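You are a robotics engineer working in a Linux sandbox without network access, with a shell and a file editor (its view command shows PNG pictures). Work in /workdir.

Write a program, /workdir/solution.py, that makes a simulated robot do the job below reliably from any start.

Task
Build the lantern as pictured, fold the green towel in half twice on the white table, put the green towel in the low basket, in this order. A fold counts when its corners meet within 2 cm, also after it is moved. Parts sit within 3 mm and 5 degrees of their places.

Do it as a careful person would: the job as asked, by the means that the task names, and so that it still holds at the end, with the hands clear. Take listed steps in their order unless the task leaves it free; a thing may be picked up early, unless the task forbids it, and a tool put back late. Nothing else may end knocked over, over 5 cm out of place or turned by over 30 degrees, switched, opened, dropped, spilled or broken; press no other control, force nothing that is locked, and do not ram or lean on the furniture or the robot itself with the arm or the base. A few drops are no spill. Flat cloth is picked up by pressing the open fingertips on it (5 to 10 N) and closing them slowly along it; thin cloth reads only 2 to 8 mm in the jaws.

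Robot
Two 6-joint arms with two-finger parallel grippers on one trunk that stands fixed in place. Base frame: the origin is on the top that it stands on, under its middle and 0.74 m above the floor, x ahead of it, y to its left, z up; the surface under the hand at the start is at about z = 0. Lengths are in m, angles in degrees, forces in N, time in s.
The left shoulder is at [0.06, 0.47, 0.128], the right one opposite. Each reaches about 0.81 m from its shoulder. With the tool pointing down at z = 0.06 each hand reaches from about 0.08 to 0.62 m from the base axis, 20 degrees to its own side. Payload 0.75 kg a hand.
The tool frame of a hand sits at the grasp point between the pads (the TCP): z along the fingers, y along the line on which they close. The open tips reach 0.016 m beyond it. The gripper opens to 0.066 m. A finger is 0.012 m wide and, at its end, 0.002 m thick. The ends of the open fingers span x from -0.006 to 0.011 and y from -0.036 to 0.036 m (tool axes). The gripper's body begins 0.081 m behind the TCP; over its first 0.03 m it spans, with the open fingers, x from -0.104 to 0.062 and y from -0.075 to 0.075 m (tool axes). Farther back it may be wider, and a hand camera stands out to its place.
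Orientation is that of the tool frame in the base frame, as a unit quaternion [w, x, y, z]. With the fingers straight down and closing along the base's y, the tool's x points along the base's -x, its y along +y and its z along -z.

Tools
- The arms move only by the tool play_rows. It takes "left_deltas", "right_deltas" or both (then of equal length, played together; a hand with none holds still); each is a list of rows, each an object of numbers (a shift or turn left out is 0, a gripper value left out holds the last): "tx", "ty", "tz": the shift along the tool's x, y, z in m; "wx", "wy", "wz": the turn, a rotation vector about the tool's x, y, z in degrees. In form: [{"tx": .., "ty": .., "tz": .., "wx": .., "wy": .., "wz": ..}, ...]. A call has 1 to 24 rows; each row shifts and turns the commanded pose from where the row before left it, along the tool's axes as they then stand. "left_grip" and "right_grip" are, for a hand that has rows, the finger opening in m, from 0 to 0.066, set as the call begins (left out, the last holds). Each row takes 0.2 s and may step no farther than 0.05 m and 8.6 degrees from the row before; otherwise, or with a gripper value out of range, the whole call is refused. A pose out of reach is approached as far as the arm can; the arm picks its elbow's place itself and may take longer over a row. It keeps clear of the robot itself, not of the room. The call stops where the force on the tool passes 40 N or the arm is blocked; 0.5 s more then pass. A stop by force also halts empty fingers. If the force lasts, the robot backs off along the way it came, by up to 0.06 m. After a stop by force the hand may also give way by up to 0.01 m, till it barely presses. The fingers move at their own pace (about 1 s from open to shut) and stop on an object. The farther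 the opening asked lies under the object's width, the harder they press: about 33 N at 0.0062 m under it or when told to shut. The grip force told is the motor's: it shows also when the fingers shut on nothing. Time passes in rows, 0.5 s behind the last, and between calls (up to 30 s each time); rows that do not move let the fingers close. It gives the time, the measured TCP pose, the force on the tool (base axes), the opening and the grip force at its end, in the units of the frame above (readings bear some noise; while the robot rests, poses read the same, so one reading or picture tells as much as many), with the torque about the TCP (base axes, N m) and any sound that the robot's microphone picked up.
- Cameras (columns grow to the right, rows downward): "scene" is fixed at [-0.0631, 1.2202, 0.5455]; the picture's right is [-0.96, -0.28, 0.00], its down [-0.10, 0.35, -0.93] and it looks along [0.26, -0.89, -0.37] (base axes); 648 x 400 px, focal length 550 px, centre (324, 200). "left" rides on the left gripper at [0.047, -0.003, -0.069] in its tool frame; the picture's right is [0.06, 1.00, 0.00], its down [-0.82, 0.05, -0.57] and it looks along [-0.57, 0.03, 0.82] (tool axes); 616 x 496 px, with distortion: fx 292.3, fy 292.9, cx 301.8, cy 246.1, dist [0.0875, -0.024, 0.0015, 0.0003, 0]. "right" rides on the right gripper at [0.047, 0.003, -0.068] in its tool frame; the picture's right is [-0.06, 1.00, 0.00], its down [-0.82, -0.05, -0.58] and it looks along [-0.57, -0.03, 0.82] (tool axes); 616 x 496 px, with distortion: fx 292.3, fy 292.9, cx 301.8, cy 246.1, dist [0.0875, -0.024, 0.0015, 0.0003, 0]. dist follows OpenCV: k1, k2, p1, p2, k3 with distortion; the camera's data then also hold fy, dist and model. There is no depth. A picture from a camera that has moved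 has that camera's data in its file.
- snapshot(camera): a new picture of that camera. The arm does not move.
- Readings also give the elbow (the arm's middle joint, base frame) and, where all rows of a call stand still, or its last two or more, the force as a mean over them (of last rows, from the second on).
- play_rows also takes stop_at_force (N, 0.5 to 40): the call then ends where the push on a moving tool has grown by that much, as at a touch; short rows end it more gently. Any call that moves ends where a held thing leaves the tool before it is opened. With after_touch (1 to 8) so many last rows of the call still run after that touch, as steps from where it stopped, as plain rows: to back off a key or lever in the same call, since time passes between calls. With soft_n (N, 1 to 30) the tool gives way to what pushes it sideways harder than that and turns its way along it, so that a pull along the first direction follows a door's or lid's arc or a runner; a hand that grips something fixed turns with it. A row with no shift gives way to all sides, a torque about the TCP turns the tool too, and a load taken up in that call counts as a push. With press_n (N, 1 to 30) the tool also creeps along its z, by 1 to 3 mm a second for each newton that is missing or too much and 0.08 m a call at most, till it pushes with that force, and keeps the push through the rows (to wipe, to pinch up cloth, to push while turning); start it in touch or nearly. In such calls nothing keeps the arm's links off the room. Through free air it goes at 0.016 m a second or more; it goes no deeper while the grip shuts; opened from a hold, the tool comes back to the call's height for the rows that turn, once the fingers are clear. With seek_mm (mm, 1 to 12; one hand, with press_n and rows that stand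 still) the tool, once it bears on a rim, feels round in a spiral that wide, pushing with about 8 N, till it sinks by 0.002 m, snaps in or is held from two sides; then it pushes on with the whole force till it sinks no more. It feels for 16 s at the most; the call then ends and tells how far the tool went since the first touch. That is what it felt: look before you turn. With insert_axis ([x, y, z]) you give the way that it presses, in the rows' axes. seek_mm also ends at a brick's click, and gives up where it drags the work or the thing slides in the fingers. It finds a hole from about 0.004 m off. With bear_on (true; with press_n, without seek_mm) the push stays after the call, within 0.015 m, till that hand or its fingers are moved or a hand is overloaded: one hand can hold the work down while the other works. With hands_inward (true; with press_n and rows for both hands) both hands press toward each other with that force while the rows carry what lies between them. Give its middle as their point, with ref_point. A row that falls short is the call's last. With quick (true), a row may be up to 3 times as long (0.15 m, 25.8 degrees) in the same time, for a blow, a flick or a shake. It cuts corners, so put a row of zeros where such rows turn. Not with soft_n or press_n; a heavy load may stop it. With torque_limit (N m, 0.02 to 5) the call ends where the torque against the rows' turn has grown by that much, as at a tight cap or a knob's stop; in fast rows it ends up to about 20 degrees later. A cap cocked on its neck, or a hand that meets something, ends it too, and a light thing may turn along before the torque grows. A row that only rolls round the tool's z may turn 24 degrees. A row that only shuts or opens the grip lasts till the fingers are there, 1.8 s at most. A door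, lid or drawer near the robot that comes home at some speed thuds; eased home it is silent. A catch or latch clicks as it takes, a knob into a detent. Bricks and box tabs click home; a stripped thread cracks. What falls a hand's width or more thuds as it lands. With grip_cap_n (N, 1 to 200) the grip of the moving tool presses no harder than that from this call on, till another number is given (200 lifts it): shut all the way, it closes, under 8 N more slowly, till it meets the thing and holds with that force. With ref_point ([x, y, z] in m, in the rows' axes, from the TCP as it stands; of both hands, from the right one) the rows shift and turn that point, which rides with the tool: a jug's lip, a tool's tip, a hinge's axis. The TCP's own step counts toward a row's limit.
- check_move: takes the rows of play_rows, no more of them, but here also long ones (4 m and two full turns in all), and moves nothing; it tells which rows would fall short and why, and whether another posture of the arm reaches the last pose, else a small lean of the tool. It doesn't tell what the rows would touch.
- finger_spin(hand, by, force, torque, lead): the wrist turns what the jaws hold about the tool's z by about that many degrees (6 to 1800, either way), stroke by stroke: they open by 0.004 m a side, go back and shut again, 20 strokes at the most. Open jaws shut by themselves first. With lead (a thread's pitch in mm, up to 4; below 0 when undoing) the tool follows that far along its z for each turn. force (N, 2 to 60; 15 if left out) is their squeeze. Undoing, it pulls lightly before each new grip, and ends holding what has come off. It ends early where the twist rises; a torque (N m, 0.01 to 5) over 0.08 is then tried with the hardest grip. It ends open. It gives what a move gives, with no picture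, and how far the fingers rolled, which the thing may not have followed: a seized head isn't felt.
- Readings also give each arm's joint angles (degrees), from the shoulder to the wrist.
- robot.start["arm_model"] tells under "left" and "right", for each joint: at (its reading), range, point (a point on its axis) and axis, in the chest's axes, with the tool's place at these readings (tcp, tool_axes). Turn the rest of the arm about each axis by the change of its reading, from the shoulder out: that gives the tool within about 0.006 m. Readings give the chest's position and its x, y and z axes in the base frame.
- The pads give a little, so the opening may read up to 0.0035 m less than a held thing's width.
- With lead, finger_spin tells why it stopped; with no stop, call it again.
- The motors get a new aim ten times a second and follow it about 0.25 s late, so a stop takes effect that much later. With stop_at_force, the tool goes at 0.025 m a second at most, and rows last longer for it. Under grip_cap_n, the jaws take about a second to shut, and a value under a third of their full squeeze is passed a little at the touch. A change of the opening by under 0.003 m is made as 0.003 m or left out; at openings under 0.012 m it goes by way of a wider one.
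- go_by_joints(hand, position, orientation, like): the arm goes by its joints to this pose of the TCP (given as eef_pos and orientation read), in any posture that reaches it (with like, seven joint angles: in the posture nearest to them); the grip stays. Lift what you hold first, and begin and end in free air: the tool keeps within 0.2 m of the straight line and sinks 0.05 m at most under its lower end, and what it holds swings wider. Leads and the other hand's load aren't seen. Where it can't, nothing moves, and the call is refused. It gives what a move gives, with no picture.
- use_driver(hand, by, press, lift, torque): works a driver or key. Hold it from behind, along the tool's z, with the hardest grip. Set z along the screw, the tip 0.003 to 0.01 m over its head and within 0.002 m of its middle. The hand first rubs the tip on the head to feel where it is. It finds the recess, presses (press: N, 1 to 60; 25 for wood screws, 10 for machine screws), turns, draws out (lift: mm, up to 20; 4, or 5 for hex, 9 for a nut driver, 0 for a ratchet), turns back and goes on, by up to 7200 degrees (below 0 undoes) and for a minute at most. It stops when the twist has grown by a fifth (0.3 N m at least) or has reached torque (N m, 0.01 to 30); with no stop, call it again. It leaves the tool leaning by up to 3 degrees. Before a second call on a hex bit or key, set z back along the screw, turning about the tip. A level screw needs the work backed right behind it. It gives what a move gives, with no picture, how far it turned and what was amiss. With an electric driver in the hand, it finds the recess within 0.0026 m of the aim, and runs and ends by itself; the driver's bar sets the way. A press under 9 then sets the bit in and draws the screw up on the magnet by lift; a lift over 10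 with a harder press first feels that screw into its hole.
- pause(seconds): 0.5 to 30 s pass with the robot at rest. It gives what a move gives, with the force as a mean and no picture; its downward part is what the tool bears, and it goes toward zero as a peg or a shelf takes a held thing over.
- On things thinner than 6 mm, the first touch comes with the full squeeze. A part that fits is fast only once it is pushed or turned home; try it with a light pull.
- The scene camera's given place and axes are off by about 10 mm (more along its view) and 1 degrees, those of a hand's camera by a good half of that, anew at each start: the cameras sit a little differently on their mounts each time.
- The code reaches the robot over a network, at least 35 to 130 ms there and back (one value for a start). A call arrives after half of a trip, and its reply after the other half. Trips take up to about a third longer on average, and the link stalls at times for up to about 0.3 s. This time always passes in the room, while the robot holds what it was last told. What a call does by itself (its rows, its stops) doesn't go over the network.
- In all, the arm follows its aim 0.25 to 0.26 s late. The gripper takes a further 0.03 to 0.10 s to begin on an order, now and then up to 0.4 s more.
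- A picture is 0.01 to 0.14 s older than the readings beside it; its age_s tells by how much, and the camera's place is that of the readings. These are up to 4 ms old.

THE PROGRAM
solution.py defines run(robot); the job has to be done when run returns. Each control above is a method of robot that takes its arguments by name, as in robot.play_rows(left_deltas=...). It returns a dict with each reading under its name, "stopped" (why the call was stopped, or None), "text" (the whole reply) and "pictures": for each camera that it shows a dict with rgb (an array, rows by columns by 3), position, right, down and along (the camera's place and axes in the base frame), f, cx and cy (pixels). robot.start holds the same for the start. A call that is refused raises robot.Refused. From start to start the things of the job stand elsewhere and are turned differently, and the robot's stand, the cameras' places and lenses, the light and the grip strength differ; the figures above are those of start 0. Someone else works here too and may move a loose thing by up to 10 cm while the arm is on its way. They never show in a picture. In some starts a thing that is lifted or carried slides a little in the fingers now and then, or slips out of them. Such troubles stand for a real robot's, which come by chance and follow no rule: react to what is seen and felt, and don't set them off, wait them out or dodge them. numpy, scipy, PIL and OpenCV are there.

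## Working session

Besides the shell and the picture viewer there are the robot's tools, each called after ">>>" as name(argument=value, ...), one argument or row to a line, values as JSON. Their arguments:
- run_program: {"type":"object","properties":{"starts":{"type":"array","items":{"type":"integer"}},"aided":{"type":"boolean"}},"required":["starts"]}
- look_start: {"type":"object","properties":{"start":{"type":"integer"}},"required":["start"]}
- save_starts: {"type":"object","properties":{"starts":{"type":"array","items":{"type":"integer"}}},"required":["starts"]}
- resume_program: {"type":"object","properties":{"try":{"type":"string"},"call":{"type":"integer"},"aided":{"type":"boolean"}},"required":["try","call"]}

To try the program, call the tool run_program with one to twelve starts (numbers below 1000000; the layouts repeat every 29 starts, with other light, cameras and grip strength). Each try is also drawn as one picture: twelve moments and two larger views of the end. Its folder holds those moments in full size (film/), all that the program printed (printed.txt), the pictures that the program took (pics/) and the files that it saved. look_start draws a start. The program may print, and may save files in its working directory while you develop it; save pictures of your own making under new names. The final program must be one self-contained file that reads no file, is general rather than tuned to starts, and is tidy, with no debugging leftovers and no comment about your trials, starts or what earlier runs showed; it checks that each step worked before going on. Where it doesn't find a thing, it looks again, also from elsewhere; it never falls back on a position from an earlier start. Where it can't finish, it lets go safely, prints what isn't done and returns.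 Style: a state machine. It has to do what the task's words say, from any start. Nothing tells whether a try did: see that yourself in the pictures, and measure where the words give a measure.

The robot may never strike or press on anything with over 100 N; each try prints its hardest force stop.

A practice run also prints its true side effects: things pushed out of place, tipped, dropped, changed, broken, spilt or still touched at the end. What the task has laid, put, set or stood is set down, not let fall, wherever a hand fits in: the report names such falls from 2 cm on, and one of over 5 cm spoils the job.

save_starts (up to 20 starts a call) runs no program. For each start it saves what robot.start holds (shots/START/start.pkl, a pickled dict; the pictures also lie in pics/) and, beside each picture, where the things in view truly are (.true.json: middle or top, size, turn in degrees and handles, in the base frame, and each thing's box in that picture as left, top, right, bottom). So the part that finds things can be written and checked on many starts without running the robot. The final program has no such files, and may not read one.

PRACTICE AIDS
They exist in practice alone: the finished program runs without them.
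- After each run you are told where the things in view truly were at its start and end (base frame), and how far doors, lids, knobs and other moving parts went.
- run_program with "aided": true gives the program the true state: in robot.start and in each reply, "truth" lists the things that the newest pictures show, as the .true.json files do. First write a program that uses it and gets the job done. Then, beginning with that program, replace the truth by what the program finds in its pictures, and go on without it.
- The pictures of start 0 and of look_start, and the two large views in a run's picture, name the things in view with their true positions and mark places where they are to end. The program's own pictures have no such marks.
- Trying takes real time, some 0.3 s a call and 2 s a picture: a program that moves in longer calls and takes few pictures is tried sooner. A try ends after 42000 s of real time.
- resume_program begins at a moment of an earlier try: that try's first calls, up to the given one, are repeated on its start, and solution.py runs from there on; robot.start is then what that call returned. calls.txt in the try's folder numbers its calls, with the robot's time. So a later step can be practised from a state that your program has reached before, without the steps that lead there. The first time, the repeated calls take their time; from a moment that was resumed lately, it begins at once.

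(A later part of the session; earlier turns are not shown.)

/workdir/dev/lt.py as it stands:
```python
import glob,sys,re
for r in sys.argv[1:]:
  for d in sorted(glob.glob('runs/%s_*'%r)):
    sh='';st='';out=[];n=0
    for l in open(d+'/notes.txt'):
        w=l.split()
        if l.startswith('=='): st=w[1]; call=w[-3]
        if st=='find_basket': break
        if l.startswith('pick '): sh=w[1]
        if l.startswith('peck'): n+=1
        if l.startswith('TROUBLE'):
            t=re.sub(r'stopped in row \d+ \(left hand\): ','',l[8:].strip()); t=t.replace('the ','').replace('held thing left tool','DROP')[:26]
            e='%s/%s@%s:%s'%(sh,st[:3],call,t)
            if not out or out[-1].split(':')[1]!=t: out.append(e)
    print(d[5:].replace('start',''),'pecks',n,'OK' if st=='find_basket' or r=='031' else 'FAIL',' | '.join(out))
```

>>> run_program(
  starts=[130,131,132,133,134,136,137,142],
  aided=true,
)

```text
start 130: the program ran to its end; ended at 699 s after 411 calls; force stops 0; side effects: none; picture: runs/076_start130/film.png
truly, at the start (base frame, m): lantern foot middle [0.416, 0.208, 0.015], turned -89.0 degrees; lantern cup middle [0.208, 0.188, 0.007], turned -88.0 degrees; lantern tealight middle [0.214, 0.041, 0.009], turned 145.0 degrees; lantern glass middle [0.154, 0.304, 0.035], turned 5.0 degrees; lantern band middle [0.316, 0.342, 0.008], turned 150.0 degrees; lantern crown middle [0.524, 0.315, 0.013], turned 101.0 degrees; green towel middle [0.388, -0.112, 0.004], its own corners [[0.251, -0.344, 0.003], [0.394, -0.221, 0.008], [0.509, 0.128, 0.003], [0.42, -0.054, 0.008]], 81% lying open; white table top [0.35, -0.1, 0.0], turned -90.0 degrees; leaflet middle [0.654, -0.117, 0.133], turned -86.0 degrees; low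 basket middle [0.405, -0.469, 0.034], turned -91.0 degrees; laundry powder box middle [0.7, 0.25, 0.118], turned -90.0 degrees
truly, at the end (base frame, m): lantern foot middle [0.404, 0.434, 0.015], turned -57.0 degrees; lantern glass middle [0.404, 0.435, 0.059], turned 61.0 degrees; lantern band middle [0.405, 0.435, 0.032], turned 172.0 degrees; lantern crown middle [0.405, 0.435, 0.1], turned -137.0 degrees; green towel middle [0.393, -0.464, 0.019], its own corners [[0.299, -0.405, 0.007], [0.273, -0.419, 0.007], [0.275, -0.418, 0.015], [0.277, -0.419, 0.025]], 25% lying open; white table top [0.35, -0.1, 0.0], turned -90.0 degrees; low basket top [0.405, -0.469, 0.004], turned -91.0 degrees; low basket middle [0.405, -0.469, 0.034], turned -91.0 degrees; parts bin middle [0.395, -0.66, 0.063], turned -90.0 degrees; lid middle [0.7, -0.45, 0.249], turned -90.0 degrees; parts bin middle [0.65, 0.46, 0.063], turned -90.0 degrees; washing machine start button middle [0.213, 0.745, 0.021], slid to -0.0 (shut 0.0, open 0.002); fabric softener middle [0.7, -0.45, 0.132], turned -90.0 degrees; laundry powder box middle [0.7, 0.25, 0.118], turned -90.0 degrees
truly, parts that move: washing machine start button slides from 0 (shut) to 2 (open) mm: -0 at the start, -0 to -0 on the way, -0 at the end
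pick_part: the fingers have missed the band
pick_part: the fingers have missed the band
pick_part: the fingers have missed the band
put_back: stopped in row 2 (left hand): the held thing left the tool
Done.

start 131: the program ran to its end; ended at 674 s after 372 calls; force stops 0; side effects: none; picture: runs/076_start131/film.png
truly, at the start (base frame, m): lantern foot middle [0.107, 0.12, 0.015], turned 91.0 degrees; lantern tealight middle [0.297, 0.203, 0.009], turned 147.0 degrees; lantern glass middle [0.401, 0.209, 0.035], turned 47.0 degrees; lantern band middle [0.451, 0.375, 0.008], turned 132.0 degrees; lantern crown middle [0.33, 0.401, 0.013], turned 67.0 degrees; green towel middle [0.371, -0.112, 0.004], its own corners [[0.237, -0.346, 0.003], [0.378, -0.221, 0.008], [0.489, 0.13, 0.003], [0.402, -0.053, 0.008]], 81% lying open; white table top [0.35, -0.1, 0.0], turned -90.0 degrees; low basket top [0.41, -0.461, 0.004], turned -89.0 degrees; leaflet middle [0.629, -0.094, 0.133], turned -90.0 degrees; low basket middle [0.41, -0.461, 0.034], turned -89.0 degrees; laundry powder box middle [0.7, 0.25, 0.118], turned -90.0 degrees
truly, at the end (base frame, m): lantern foot middle [0.409, 0.481, 0.015], turned 83.0 degrees; lantern glass middle [0.409, 0.481, 0.059], turned 16.0 degrees; lantern band middle [0.41, 0.48, 0.032], turned 67.0 degrees; lantern crown middle [0.408, 0.481, 0.1], turned -16.0 degrees; green towel middle [0.22, 0.074, 0.009], its own corners [[0.169, -0.111, 0.003], [0.174, -0.121, 0.005], [0.071, 0.064, 0.003], [0.182, 0.326, 0.02]], 52% lying open; white table top [0.35, -0.1, 0.0], turned -90.0 degrees; low basket middle [0.41, -0.461, 0.034], turned -89.0 degrees; parts bin middle [0.395, -0.66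, 0.063], turned -90.0 degrees
truly, parts that move: washing machine start button slides from 0 (shut) to 2 (open) mm: -0 at the start, -0 to -0 on the way, -0 at the end
check_fold: the corners do not meet
open_flap: a corner of the towel is not where it was
open_flap: a corner of the towel is not where it was

start 132: the program ran to its end; ended at 664 s after 376 calls; force stops 0; side effects: none; picture: runs/076_start132/film.png
truly, at the start (base frame, m): lantern foot middle [0.123, 0.089, 0.015], turned 93.0 degrees; lantern cup middle [0.277, 0.417, 0.007], turned -162.0 degrees; lantern tealight middle [0.242, 0.202, 0.009], turned -162.0 degrees; lantern glass middle [0.5, 0.201, 0.035], turned -82.0 degrees; lantern band middle [0.317, 0.298, 0.008], turned 112.0 degrees; lantern crown middle [0.159, 0.291, 0.013], turned -77.0 degrees; green towel middle [0.371, -0.112, 0.004], its own corners [[0.237, -0.346, 0.003], [0.378, -0.221, 0.008], [0.489, 0.13, 0.003], [0.402, -0.053, 0.008]], 81% lying open; white table top [0.35, -0.1, 0.0], turned -90.0 degrees; low basket top [0.363, -0.461, 0.004], turned -87.0 degrees; leaflet middle [0.627, -0.117, 0.133], turned -91.0 degrees; low basket middle [0.363, -0.461, 0.034], turned -87.0 degrees; lid middle [0.7, -0.45, 0.249], turned -90.0 degrees; laundry powder box middle [0.7, 0.25, 0.118], turned -90.0 degrees; fabric softener middle [0.7, -0.45, 0.132], turned -90.0 degrees
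truly, at the end (base frame, m): lantern foot middle [0.39, 0.414, 0.015], turned 155.0 degrees; lantern glass middle [0.391, 0.415, 0.059], turned -62.0 degrees; lantern band middle [0.391, 0.415, 0.032], turned 156.0 degrees; lantern crown middle [0.391, 0.415, 0.1], turned -27.0 degrees; green towel middle [0.337, -0.456, 0.019], its own corners [[0.234, -0.408, 0.007], [0.216, -0.413, 0.007], [0.216, -0.415, 0.015], [0.224, -0.418, 0.022]], 25% lying open; white table top [0.35, -0.1, 0.0], turned -90.0 degrees; low basket top [0.363, -0.461, 0.004], turned -87.0 degrees; low basket middle [0.363, -0.461, 0.034], turned -87.0 degrees; parts bin middle [0.395, -0.66, 0.063], turned -90.0 degrees; lid middle [0.7, -0.45, 0.249], turned -90.0 degrees; parts bin middle [0.65, 0.46, 0.063], turned -90.0 degrees; fabric softener middle [0.7, -0.45, 0.132], turned -90.0 degrees
truly, parts that move: washing machine start button slides from 0 (shut) to 2 (open) mm: -0 at the start, -0 to -0 on the way, -0 at the end
pick_part: the band has been moved
Done.

start 133: the program ran to its end; ended at 644 s after 370 calls; force stops 0; side effects: none; picture: runs/076_start133/film.png
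truly, at the start (base frame, m): lantern foot middle [0.128, 0.131, 0.015], turned -65.0 degrees; lantern cup middle [0.387, 0.301, 0.007], turned -59.0 degrees; lantern glass middle [0.501, 0.311, 0.035], turned -112.0 degrees; lantern band middle [0.266, 0.301, 0.008], turned 157.0 degrees; lantern crown middle [0.335, 0.166, 0.013], turned 155.0 degrees; green towel middle [0.381, -0.114, 0.004], its own corners [[0.228, -0.336, 0.003], [0.38, -0.224, 0.008], [0.519, 0.116, 0.003], [0.418, -0.058, 0.008]], 81% lying open; white table top [0.35, -0.1, 0.0], turned -90.0 degrees; leaflet middle [0.643, -0.122, 0.133], turned -83.0 degrees; low basket middle [0.369, -0.461, 0.034], turned -90.0 degrees; laundry powder box middle [0.7, 0.25, 0.118], turned -90.0 degrees
truly, at the end (base frame, m): lantern glass middle [0.325, 0.411, 0.059], turned -95.0 degrees; lantern crown middle [0.325, 0.411, 0.1], turned -170.0 degrees; green towel middle [0.258, -0.049, 0.012], its own corners [[0.187, -0.148, 0.003], [0.189, -0.159, 0.009], [0.194, -0.172, 0.012], [0.204, -0.153, 0.021]], 27% lying open; white table top [0.35, -0.1, 0.0], turned -90.0 degrees; low basket top [0.369, -0.461, 0.004], turned -90.0 degrees; low basket middle [0.369, -0.461, 0.034], turned -90.0 degrees; parts bin middle [0.395, -0.66, 0.063], turned -90.0 degrees; leaflet middle [0.643, -0.122, 0.133], turned -83.0 degrees
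truly, parts that move: washing machine start button slides from 0 (shut) to 2 (open) mm: -0 at the start, -0 to -0 on the way, -0 at the end
check_fold: the corners do not meet
open_fold: the left hand cannot reach [ 0.2 -0.2  0.1]
check_fold: the corners do not meet
open_fold: the left hand cannot reach [ 0.2 -0.2  0. ]

start 134: the program ran to its end; ended at 838 s after 490 calls; force stops 0; side effects: fresh towel is still touched; picture: runs/076_start134/film.png
truly, at the start (base frame, m): lantern foot middle [0.22, 0.243, 0.015], turned 10.0 degrees; lantern cup middle [0.559, 0.276, 0.007], turned 143.0 degrees; lantern tealight middle [0.473, 0.512, 0.009], turned -40.0 degrees; lantern glass middle [0.501, 0.367, 0.035], turned 1.0 degrees; lantern band middle [0.318, 0.545, 0.008], turned 138.0 degrees; lantern crown middle [0.392, 0.353, 0.013], turned -160.0 degrees; green towel middle [0.371, -0.012, 0.004], its own corners [[0.238, -0.246, 0.003], [0.378, -0.121, 0.008], [0.489, 0.23, 0.003], [0.402, 0.047, 0.008]], 81% lying open; white table top [0.35, 0.0, 0.0], turned -90.0 degrees; low basket top [0.39, -0.364, 0.004], turned -91.0 degrees; leaflet middle [0.662, 0.006, 0.133], turned -92.0 degrees; low basket middle [0.39, -0.364, 0.034], turned -91.0 degrees; laundry powder box middle [0.7, 0.35, 0.118], turned -90.0 degrees
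truly, at the end (base frame, m): lantern foot middle [0.39, 0.464, 0.015], turned 64.0 degrees; lantern glass middle [0.39, 0.464, 0.059], turned 13.0 degrees; lantern band middle [0.39, 0.464, 0.032], turned 138.0 degrees; lantern crown middle [0.39, 0.465, 0.1], turned -111.0 degrees; green towel middle [0.266, 0.078, 0.008], its own corners [[0.206, -0.139, 0.003], [0.204, -0.147, 0.007], [0.176, 0.245, 0.039], [0.22, 0.297, 0.029]], 44% lying open; low basket top [0.39, -0.364, 0.004], turned -91.0 degrees; low basket middle [0.39, -0.364, 0.034], turned -91.0 degrees; parts bin middle [0.395, -0.56, 0.063], turned -90.0 degrees
pick_part: the glass is not in sight
pick_part: the glass has been moved
pick_part: the fingers have missed the band
check_fold: the corners do not meet
fold_twice: the fingers have missed the towel
fold_twice: the fingers have missed the towel

start 136: the program ran to its end; ended at 798 s after 476 calls; force stops 0; side effects: none; picture: runs/076_start136/film.png
truly, at the start (base frame, m): lantern foot middle [0.299, 0.406, 0.015], turned 133.0 degrees; lantern cup middle [0.338, 0.16, 0.007], turned 165.0 degrees; lantern tealight middle [0.367, 0.3, 0.009], turned 78.0 degrees; lantern glass middle [0.567, 0.192, 0.035], turned 173.0 degrees; lantern band middle [0.455, 0.354, 0.008], turned 94.0 degrees; lantern crown middle [0.441, 0.171, 0.013], turned -93.0 degrees; green towel middle [0.384, -0.1, 0.004], its own corners [[0.233, -0.323, 0.003], [0.384, -0.21, 0.008], [0.521, 0.132, 0.003], [0.42, -0.044, 0.008]], 82% lying open; white table top [0.35, -0.1, 0.0], turned -90.0 degrees; low basket top [0.397, -0.458, 0.004], turned -91.0 degrees; parts bin middle [0.65, 0.46, 0.063], turned -90.0 degrees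; leaflet middle [0.645, -0.099, 0.133], turned -88.0 degrees; laundry powder box middle [0.7, 0.25, 0.118], turned -90.0 degrees; low basket middle [0.397, -0.458, 0.034], turned -91.0 degrees
truly, at the end (base frame, m): lantern foot middle [0.299, 0.406, 0.015], turned 133.0 degrees; lantern glass middle [0.299, 0.406, 0.059], turned -163.0 degrees; lantern band middle [0.299, 0.406, 0.032], turned 94.0 degrees; lantern crown middle [0.298, 0.405, 0.1], turned -70.0 degrees; green towel middle [0.256, -0.042, 0.012], its own corners [[0.189, -0.14, 0.003], [0.187, -0.15, 0.009], [0.194, -0.165, 0.012], [0.199, -0.146, 0.021]], 28% lying open; white table top [0.35, -0.1, 0.0], turned -90.0 degrees; low basket top [0.397, -0.458, 0.004], turned -91.0 degrees; low basket middle [0.397, -0.458, 0.034], turned -91.0 degrees; parts bin middle [0.395, -0.66, 0.063], turned -90.0 degrees; leaflet middle [0.645, -0.099, 0.133], turned -88.0 degrees
truly, parts that move: washing machine start button slides from 0 (shut) to 2 (open) mm: -0 at the start, -0 to -0 on the way, -0 at the end
pick_part: a finger has come down on the glass
pick_part: a finger has come down on the glass
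check_fold: the corners do not meet
check_fold: the corners do not meet
open_fold: the left hand cannot reach [ 0.2 -0.2  0.1]
check_fold: the corners do not meet
open_fold: the left hand cannot reach [ 0.2 -0.2  0.1]

start 137: the program ran to its end; ended at 632 s after 368 calls; force stops 0; side effects: none; picture: runs/076_start137/film.png
truly, at the start (base frame, m): lantern foot middle [0.119, 0.318, 0.015], turned 5.0 degrees; lantern cup middle [0.241, 0.079, 0.007], turned 42.0 degrees; lantern tealight middle [0.21, 0.383, 0.009], turned 93.0 degrees; lantern glass middle [0.519, 0.24, 0.035], turned -7.0 degrees; lantern band middle [0.409, 0.28, 0.008], turned 72.0 degrees; lantern crown middle [0.259, 0.266, 0.013], turned -70.0 degrees; green towel middle [0.375, -0.123, 0.004], its own corners [[0.245, -0.359, 0.003], [0.384, -0.232, 0.008], [0.49, 0.12, 0.003], [0.406, -0.064, 0.008]], 81% lying open; white table top [0.35, -0.1, 0.0], turned -90.0 degrees; low basket top [0.399, -0.456, 0.004], turned -87.0 degrees; leaflet middle [0.628, -0.101, 0.133], turned -91.0 degrees; laundry powder box middle [0.7, 0.25, 0.118], turned -90.0 degrees
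truly, at the end (base frame, m): lantern foot middle [0.32, 0.406, 0.015], turned 59.0 degrees; lantern glass middle [0.321, 0.406, 0.059], turned -4.0 degrees; lantern band middle [0.321, 0.406, 0.032], turned 85.0 degrees; lantern crown middle [0.32, 0.407, 0.1], turned -38.0 degrees; green towel middle [0.256, -0.049, 0.013], its own corners [[0.184, -0.148, 0.003], [0.192, -0.16, 0.005], [0.192, -0.172, 0.014], [0.198, -0.153, 0.024]], 27% lying open; white table top [0.35, -0.1, 0.0], turned -90.0 degrees; low basket top [0.399, -0.456, 0.004], turned -87.0 degrees; low basket middle [0.399, -0.456, 0.034], turned -87.0 degrees; parts bin middle [0.395, -0.66, 0.063], turned -90.0 degrees; leaflet middle [0.628, -0.101, 0.133], turned -91.0 degrees
truly, parts that move: washing machine start button slides from 0 (shut) to 2 (open) mm: -0 at the start, -0 to -0 on the way, -0 at the end
pick_part: the tealight has been moved
check_fold: the corners do not meet
open_fold: the left hand cannot reach [ 0.2 -0.2  0.1]
check_fold: the corners do not meet
open_fold: the left hand cannot reach [ 0.2 -0.2  0.1]

start 142: the program ran to its end; ended at 214 s after 127 calls; force stops 0; side effects: none; picture: runs/076_start142/film.png
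truly, at the start (base frame, m): lantern foot middle [0.25, 0.51, 0.015], turned 92.0 degrees; lantern cup middle [0.288, 0.637, 0.007], turned 18.0 degrees; lantern tealight middle [0.455, 0.516, 0.009], turned 28.0 degrees; lantern glass middle [0.413, 0.386, 0.035], turned -54.0 degrees; lantern band middle [0.353, 0.486, 0.008], turned -2.0 degrees; lantern crown middle [0.24, 0.386, 0.013], turned 20.0 degrees; green towel middle [0.371, 0.088, 0.004], its own corners [[0.238, -0.146, 0.003], [0.378, -0.021, 0.008], [0.489, 0.33, 0.003], [0.402, 0.147, 0.008]], 81% lying open; white table top [0.35, 0.1, 0.0], turned -90.0 degrees; low basket top [0.35, -0.254, 0.004], turned -90.0 degrees; low basket middle [0.35, -0.254, 0.034], turned -90.0 degrees; leaflet middle [0.662, 0.057, 0.133], turned -89.0 degrees; laundry powder box middle [0.7, 0.45, 0.118], turned -90.0 degrees
truly, at the end (base frame, m): lantern foot middle [0.246, 0.508, 0.015], turned 94.0 degrees; lantern cup middle [0.288, 0.637, 0.007], turned 18.0 degrees; lantern tealight middle [0.455, 0.516, 0.009], turned 28.0 degrees; lantern glass middle [0.413, 0.386, 0.035], turned -54.0 degrees; lantern band middle [0.353, 0.486, 0.008], turned -2.0 degrees; lantern crown middle [0.24, 0.386, 0.013], turned 20.0 degrees; green towel middle [0.371, 0.088, 0.004], its own corners [[0.238, -0.146, 0.003], [0.378, -0.021, 0.008], [0.489, 0.33, 0.003], [0.402, 0.147, 0.008]], 81% lying open; white table top [0.35, 0.1, 0.0], turned -90.0 degrees; low basket top [0.35, -0.254, 0.004], turned -90.0 degrees; low basket middle [0.35, -0.254, 0.034], turned -90.0 degrees; parts bin middle [0.395, -0.46, 0.063], turned -90.0 degrees; parts bin middle [0.65, 0.66, 0.063], turned -90.0 degrees
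survey: stopped in row 3 (right hand): the arm was blocked (upper arm on something outside)
place_foot: stopped in row 5 (left hand): the held thing left the tool
```

```bash
cd /workdir; python3 dev/st.py 076; python3 dev/lt.py 076; grep -h -A1 -E "^basket|^inside" runs/076*/notes.txt | grep -E "^basket|^inside" | tr -s ' ' | sed 's/\. / /g' | paste -sd';' | cut -c1-1800
```

```text
start130 !!!! open(l0.0 l3.9 18) open(r3.5 10) slid(10)
   fold_once@308 F12 F11 w6.6/3.9 g-5,1 g1,-2 | 1-0 5,-8 2-3 -6,-13 top 22  seen[4 0] [62 -84]  seen[-2 -9] [-11 -83]
   fold_twice@351 F1 w10.9 g-5,-4 | 5,-9 5,-7 7,1 MAX 10 top 46  seen[2 13] [23 127]
   pick_up_towel@379 F11 w10.9 | 0,4 5,8 7,16 MAX 17 top 374
   lay_in_basket@395  | -26,-14 -24,-13 -22,-14 MAX 29 top 42 END end
start131  open(l5.1 18) open(r3.6 17) slid(11)
   fold_once@258 F2 F12 w4.6/4.0 g-4,-2 g-5,-9 | 1-0 6,-10 2-3 -9,-12 top 23  seen[4 0] [02 -72]  seen[-6 -12] [-31 -131]
   fold_twice@298 F3 w7.6 g-3,1 | 6,-10 16,-14 19,5 MAX 21 top 44  seen[14 26] [123 157]
   open_fold@329 l0.0 l2.9 | 5,-10 -98,175 13,437 MAX 447 top 32 open(!a corner of the towel is not whe! 32) let_(32) END end
start132 ! open(l3.9 18) open(r3.9 16) slid(12)
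   fold_once@265 F10 F10 w7.3/4.2 g-9,1 g-1,-10 | 1-0 7,-9 2-3 -8,-12 top 23  seen[6 1] [61 -84]  seen[-6 -10] [-51 -103]
   fold_twice@313 F5 w12.3 g-11,0 | 7,-9 5,-7 10,5 MAX 14 top 46  seen[-2 17] [-04 147]
   pick_up_towel@341 F9 w10.3 | 9,-5 17,-5 20,1 MAX 20 top 377
   lay_in_basket@358  | -18,-5 -18,-7 -10,-10 MAX 19 top 42 END end
start133  open(l4.1 18) open(r3.7 10) slid(9)
   fold_once@275 F6 F10 w2.7/4.2 g-2,-2 g-4,-12 | 1-0 3,-12 2-3 -11,-14 top 22  seen[3 0] [02 -99]  seen[-4 -12] [-61 -148]
   fold_twice@326 F4 w8.3 g-5,-7 | 2,-11 8,-24 17,-5 MAX 25 top 39  seen[12 26] [181 127]
   open_fold@354 !the left hand cannot reach [0.2! | 2,-11 7,-24 17,-5 MAX 25 top 39 let_(39)  seen[12 25] [12 25] END end
start134 !!! open(l4.6 18) open(r3.8 10) slid(10)
   fold_once@334 F9 F11 w2.7/4.1 g-3,-1 g2,-5 | 1-0 -1,-8 2-3 -8,-14 top 24  seen[-1 1] [02 -73]  seen[-5 -14] [-41 -123]
   fold_twice@380 F0 w7.8 g-2,-3 | -1,-9 5,-11 7,7 MAX 18 top 39  seen[9 27] [94 157]
   open_fold@410 l7.6 | -2,-8 -9,385 11,410 MAX 418 top 38 slid(37)
   fold_twice@459 F7 w0.0 !the fingers have missed the towe! | -2,-8 -32,384 7,431 MAX 439 top 41 let_(38) END end
start136 !! open(l4.0 18) open(r5.3 9) slid(9)
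   fold_once@265 F6 F14 w3.0/4.3 g-4,-4 g-2,-5 | 1-0 6,-17 2-3 -14,-20 top 21  seen[5 0] [32 -141]  seen[-13 -17] [-72 -191]
   open_fold@311 r0.0 r0.0 r2.3 l5.9 | 291,9 279,457 -14,457 MAX 541 top 8 slid(8)
   fold_once@383 F2 F13 w4.3/4.3 g-9,0 g3,-3 | 1-0 1,-10 2-3 -10,-15 top 24  seen[3 1] [41 -71]  seen[-9 -13] [-71 -121]
   fold_twice@431 F-2 w8.9 g-2,-6 | -2,-10 5,-25 10,-6 MAX 25 top 42  seen[-4 27] [18 137]
   open_fold@460 !the left hand cannot reach [0.2! | -2,-10 5,-25 10,-6 MAX 25 top 42 let_(42)  seen[-3 27] [-3 27] END end
start137 ! open(l3.6 18) open(r3.8 39) slid(13)
   fold_once@275 F5 F7 w5.0/3.8 g-7,-3 g-2,-16 | 1-0 8,-11 2-3 -9,-11 top 23  seen[7 0] [01 -101]  seen[-3 -9] [-41 -131]
   fold_twice@323 F8 w8.3 g-8,-7 | 8,-12 8,-24 14,-5 MAX 25 top 49  seen[-4 24] [24 56]
   open_fold@352 !the left hand cannot reach [0.2! | 8,-12 8,-24 14,-5 MAX 25 top 49 let_(49)  seen[6 28] [6 28] END end
start142 !! END end
076_130 pecks 5 OK band/pic@139:fingers have missed band | band/put@168:DROP
076_131 pecks 5 OK 
076_132 pecks 5 OK band/pic@117:band has been moved
076_133 pecks 5 OK 
076_134 pecks 5 OK glass/pic@96:glass is not in sight | glass/pic@144:glass has been moved | band/pic@176:fingers have missed band
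076_136 pecks 5 OK glass/pic@77:a finger has come down on 
076_137 pecks 5 OK tealight/pic@78:tealight has been moved
076_142 pecks 0 FAIL /sur@0:stopped in row 3 (right ha | foot/pla@120:DROP
basket [ 338 -465 0.] -1.5 [-0 65.8 72.6 80.4];basket [ 401 -468 0.] 0.5 [59.1 66.6 67.2 90.6];basket [ 404 -459 0.] 0.5 [ 0 69.1 77 81.6];basket [ 404 -465 0.] 0.5 [36.8 59.4 62.3 80.6];inside 309.0 [-53.4 -6.5];basket [ 410 -462 0.] 0.0 [-0 69.1 89.3 90.8];basket [ 410 -462 0.] 0.0 [59.8 72.1 85.4 86 ];basket [ 365 -456 0.] 3.0 [-0 53.1 55 89.4];basket [ 365 -459 0.] 3.0 [64.8 82.6 89.5 97.4];basket [ 365 -450 0.] 3.0 [-0.1 43 77.7 82.1];basket [ 362 -441 0.] -1.5 [24 34.4 35.8 60 ];basket [ 365 -459 0.] 3.0 [42.9 53.9 59.4 81.7];inside 309.5 [-41 -3.6];basket [ 356 -462 0.] -1.5 [ 0 69.3 77.9 86.6];basket [ 359 -462 0.] -1.5 [66.1 73.9 76.1 96.6];basket [ 386 -363 0.] -1.5 [-0 35 83.4 83.8];basket [ 386 -360 0.] -2.5 [65 65.2 76.8 81.6];basket [ 392 -462 0.] -1.5 [-0 62.3 78 81.1];basket [ 395 -462 0.] -2.5 [67.7 77.9 79.4 97 ];basket [ 395 -456 0.] 3.0 [-0 63.9 71.6 86.1];basket [ 395 -453 0.] 2.0 [65.9 70 86.3 94.9]
```

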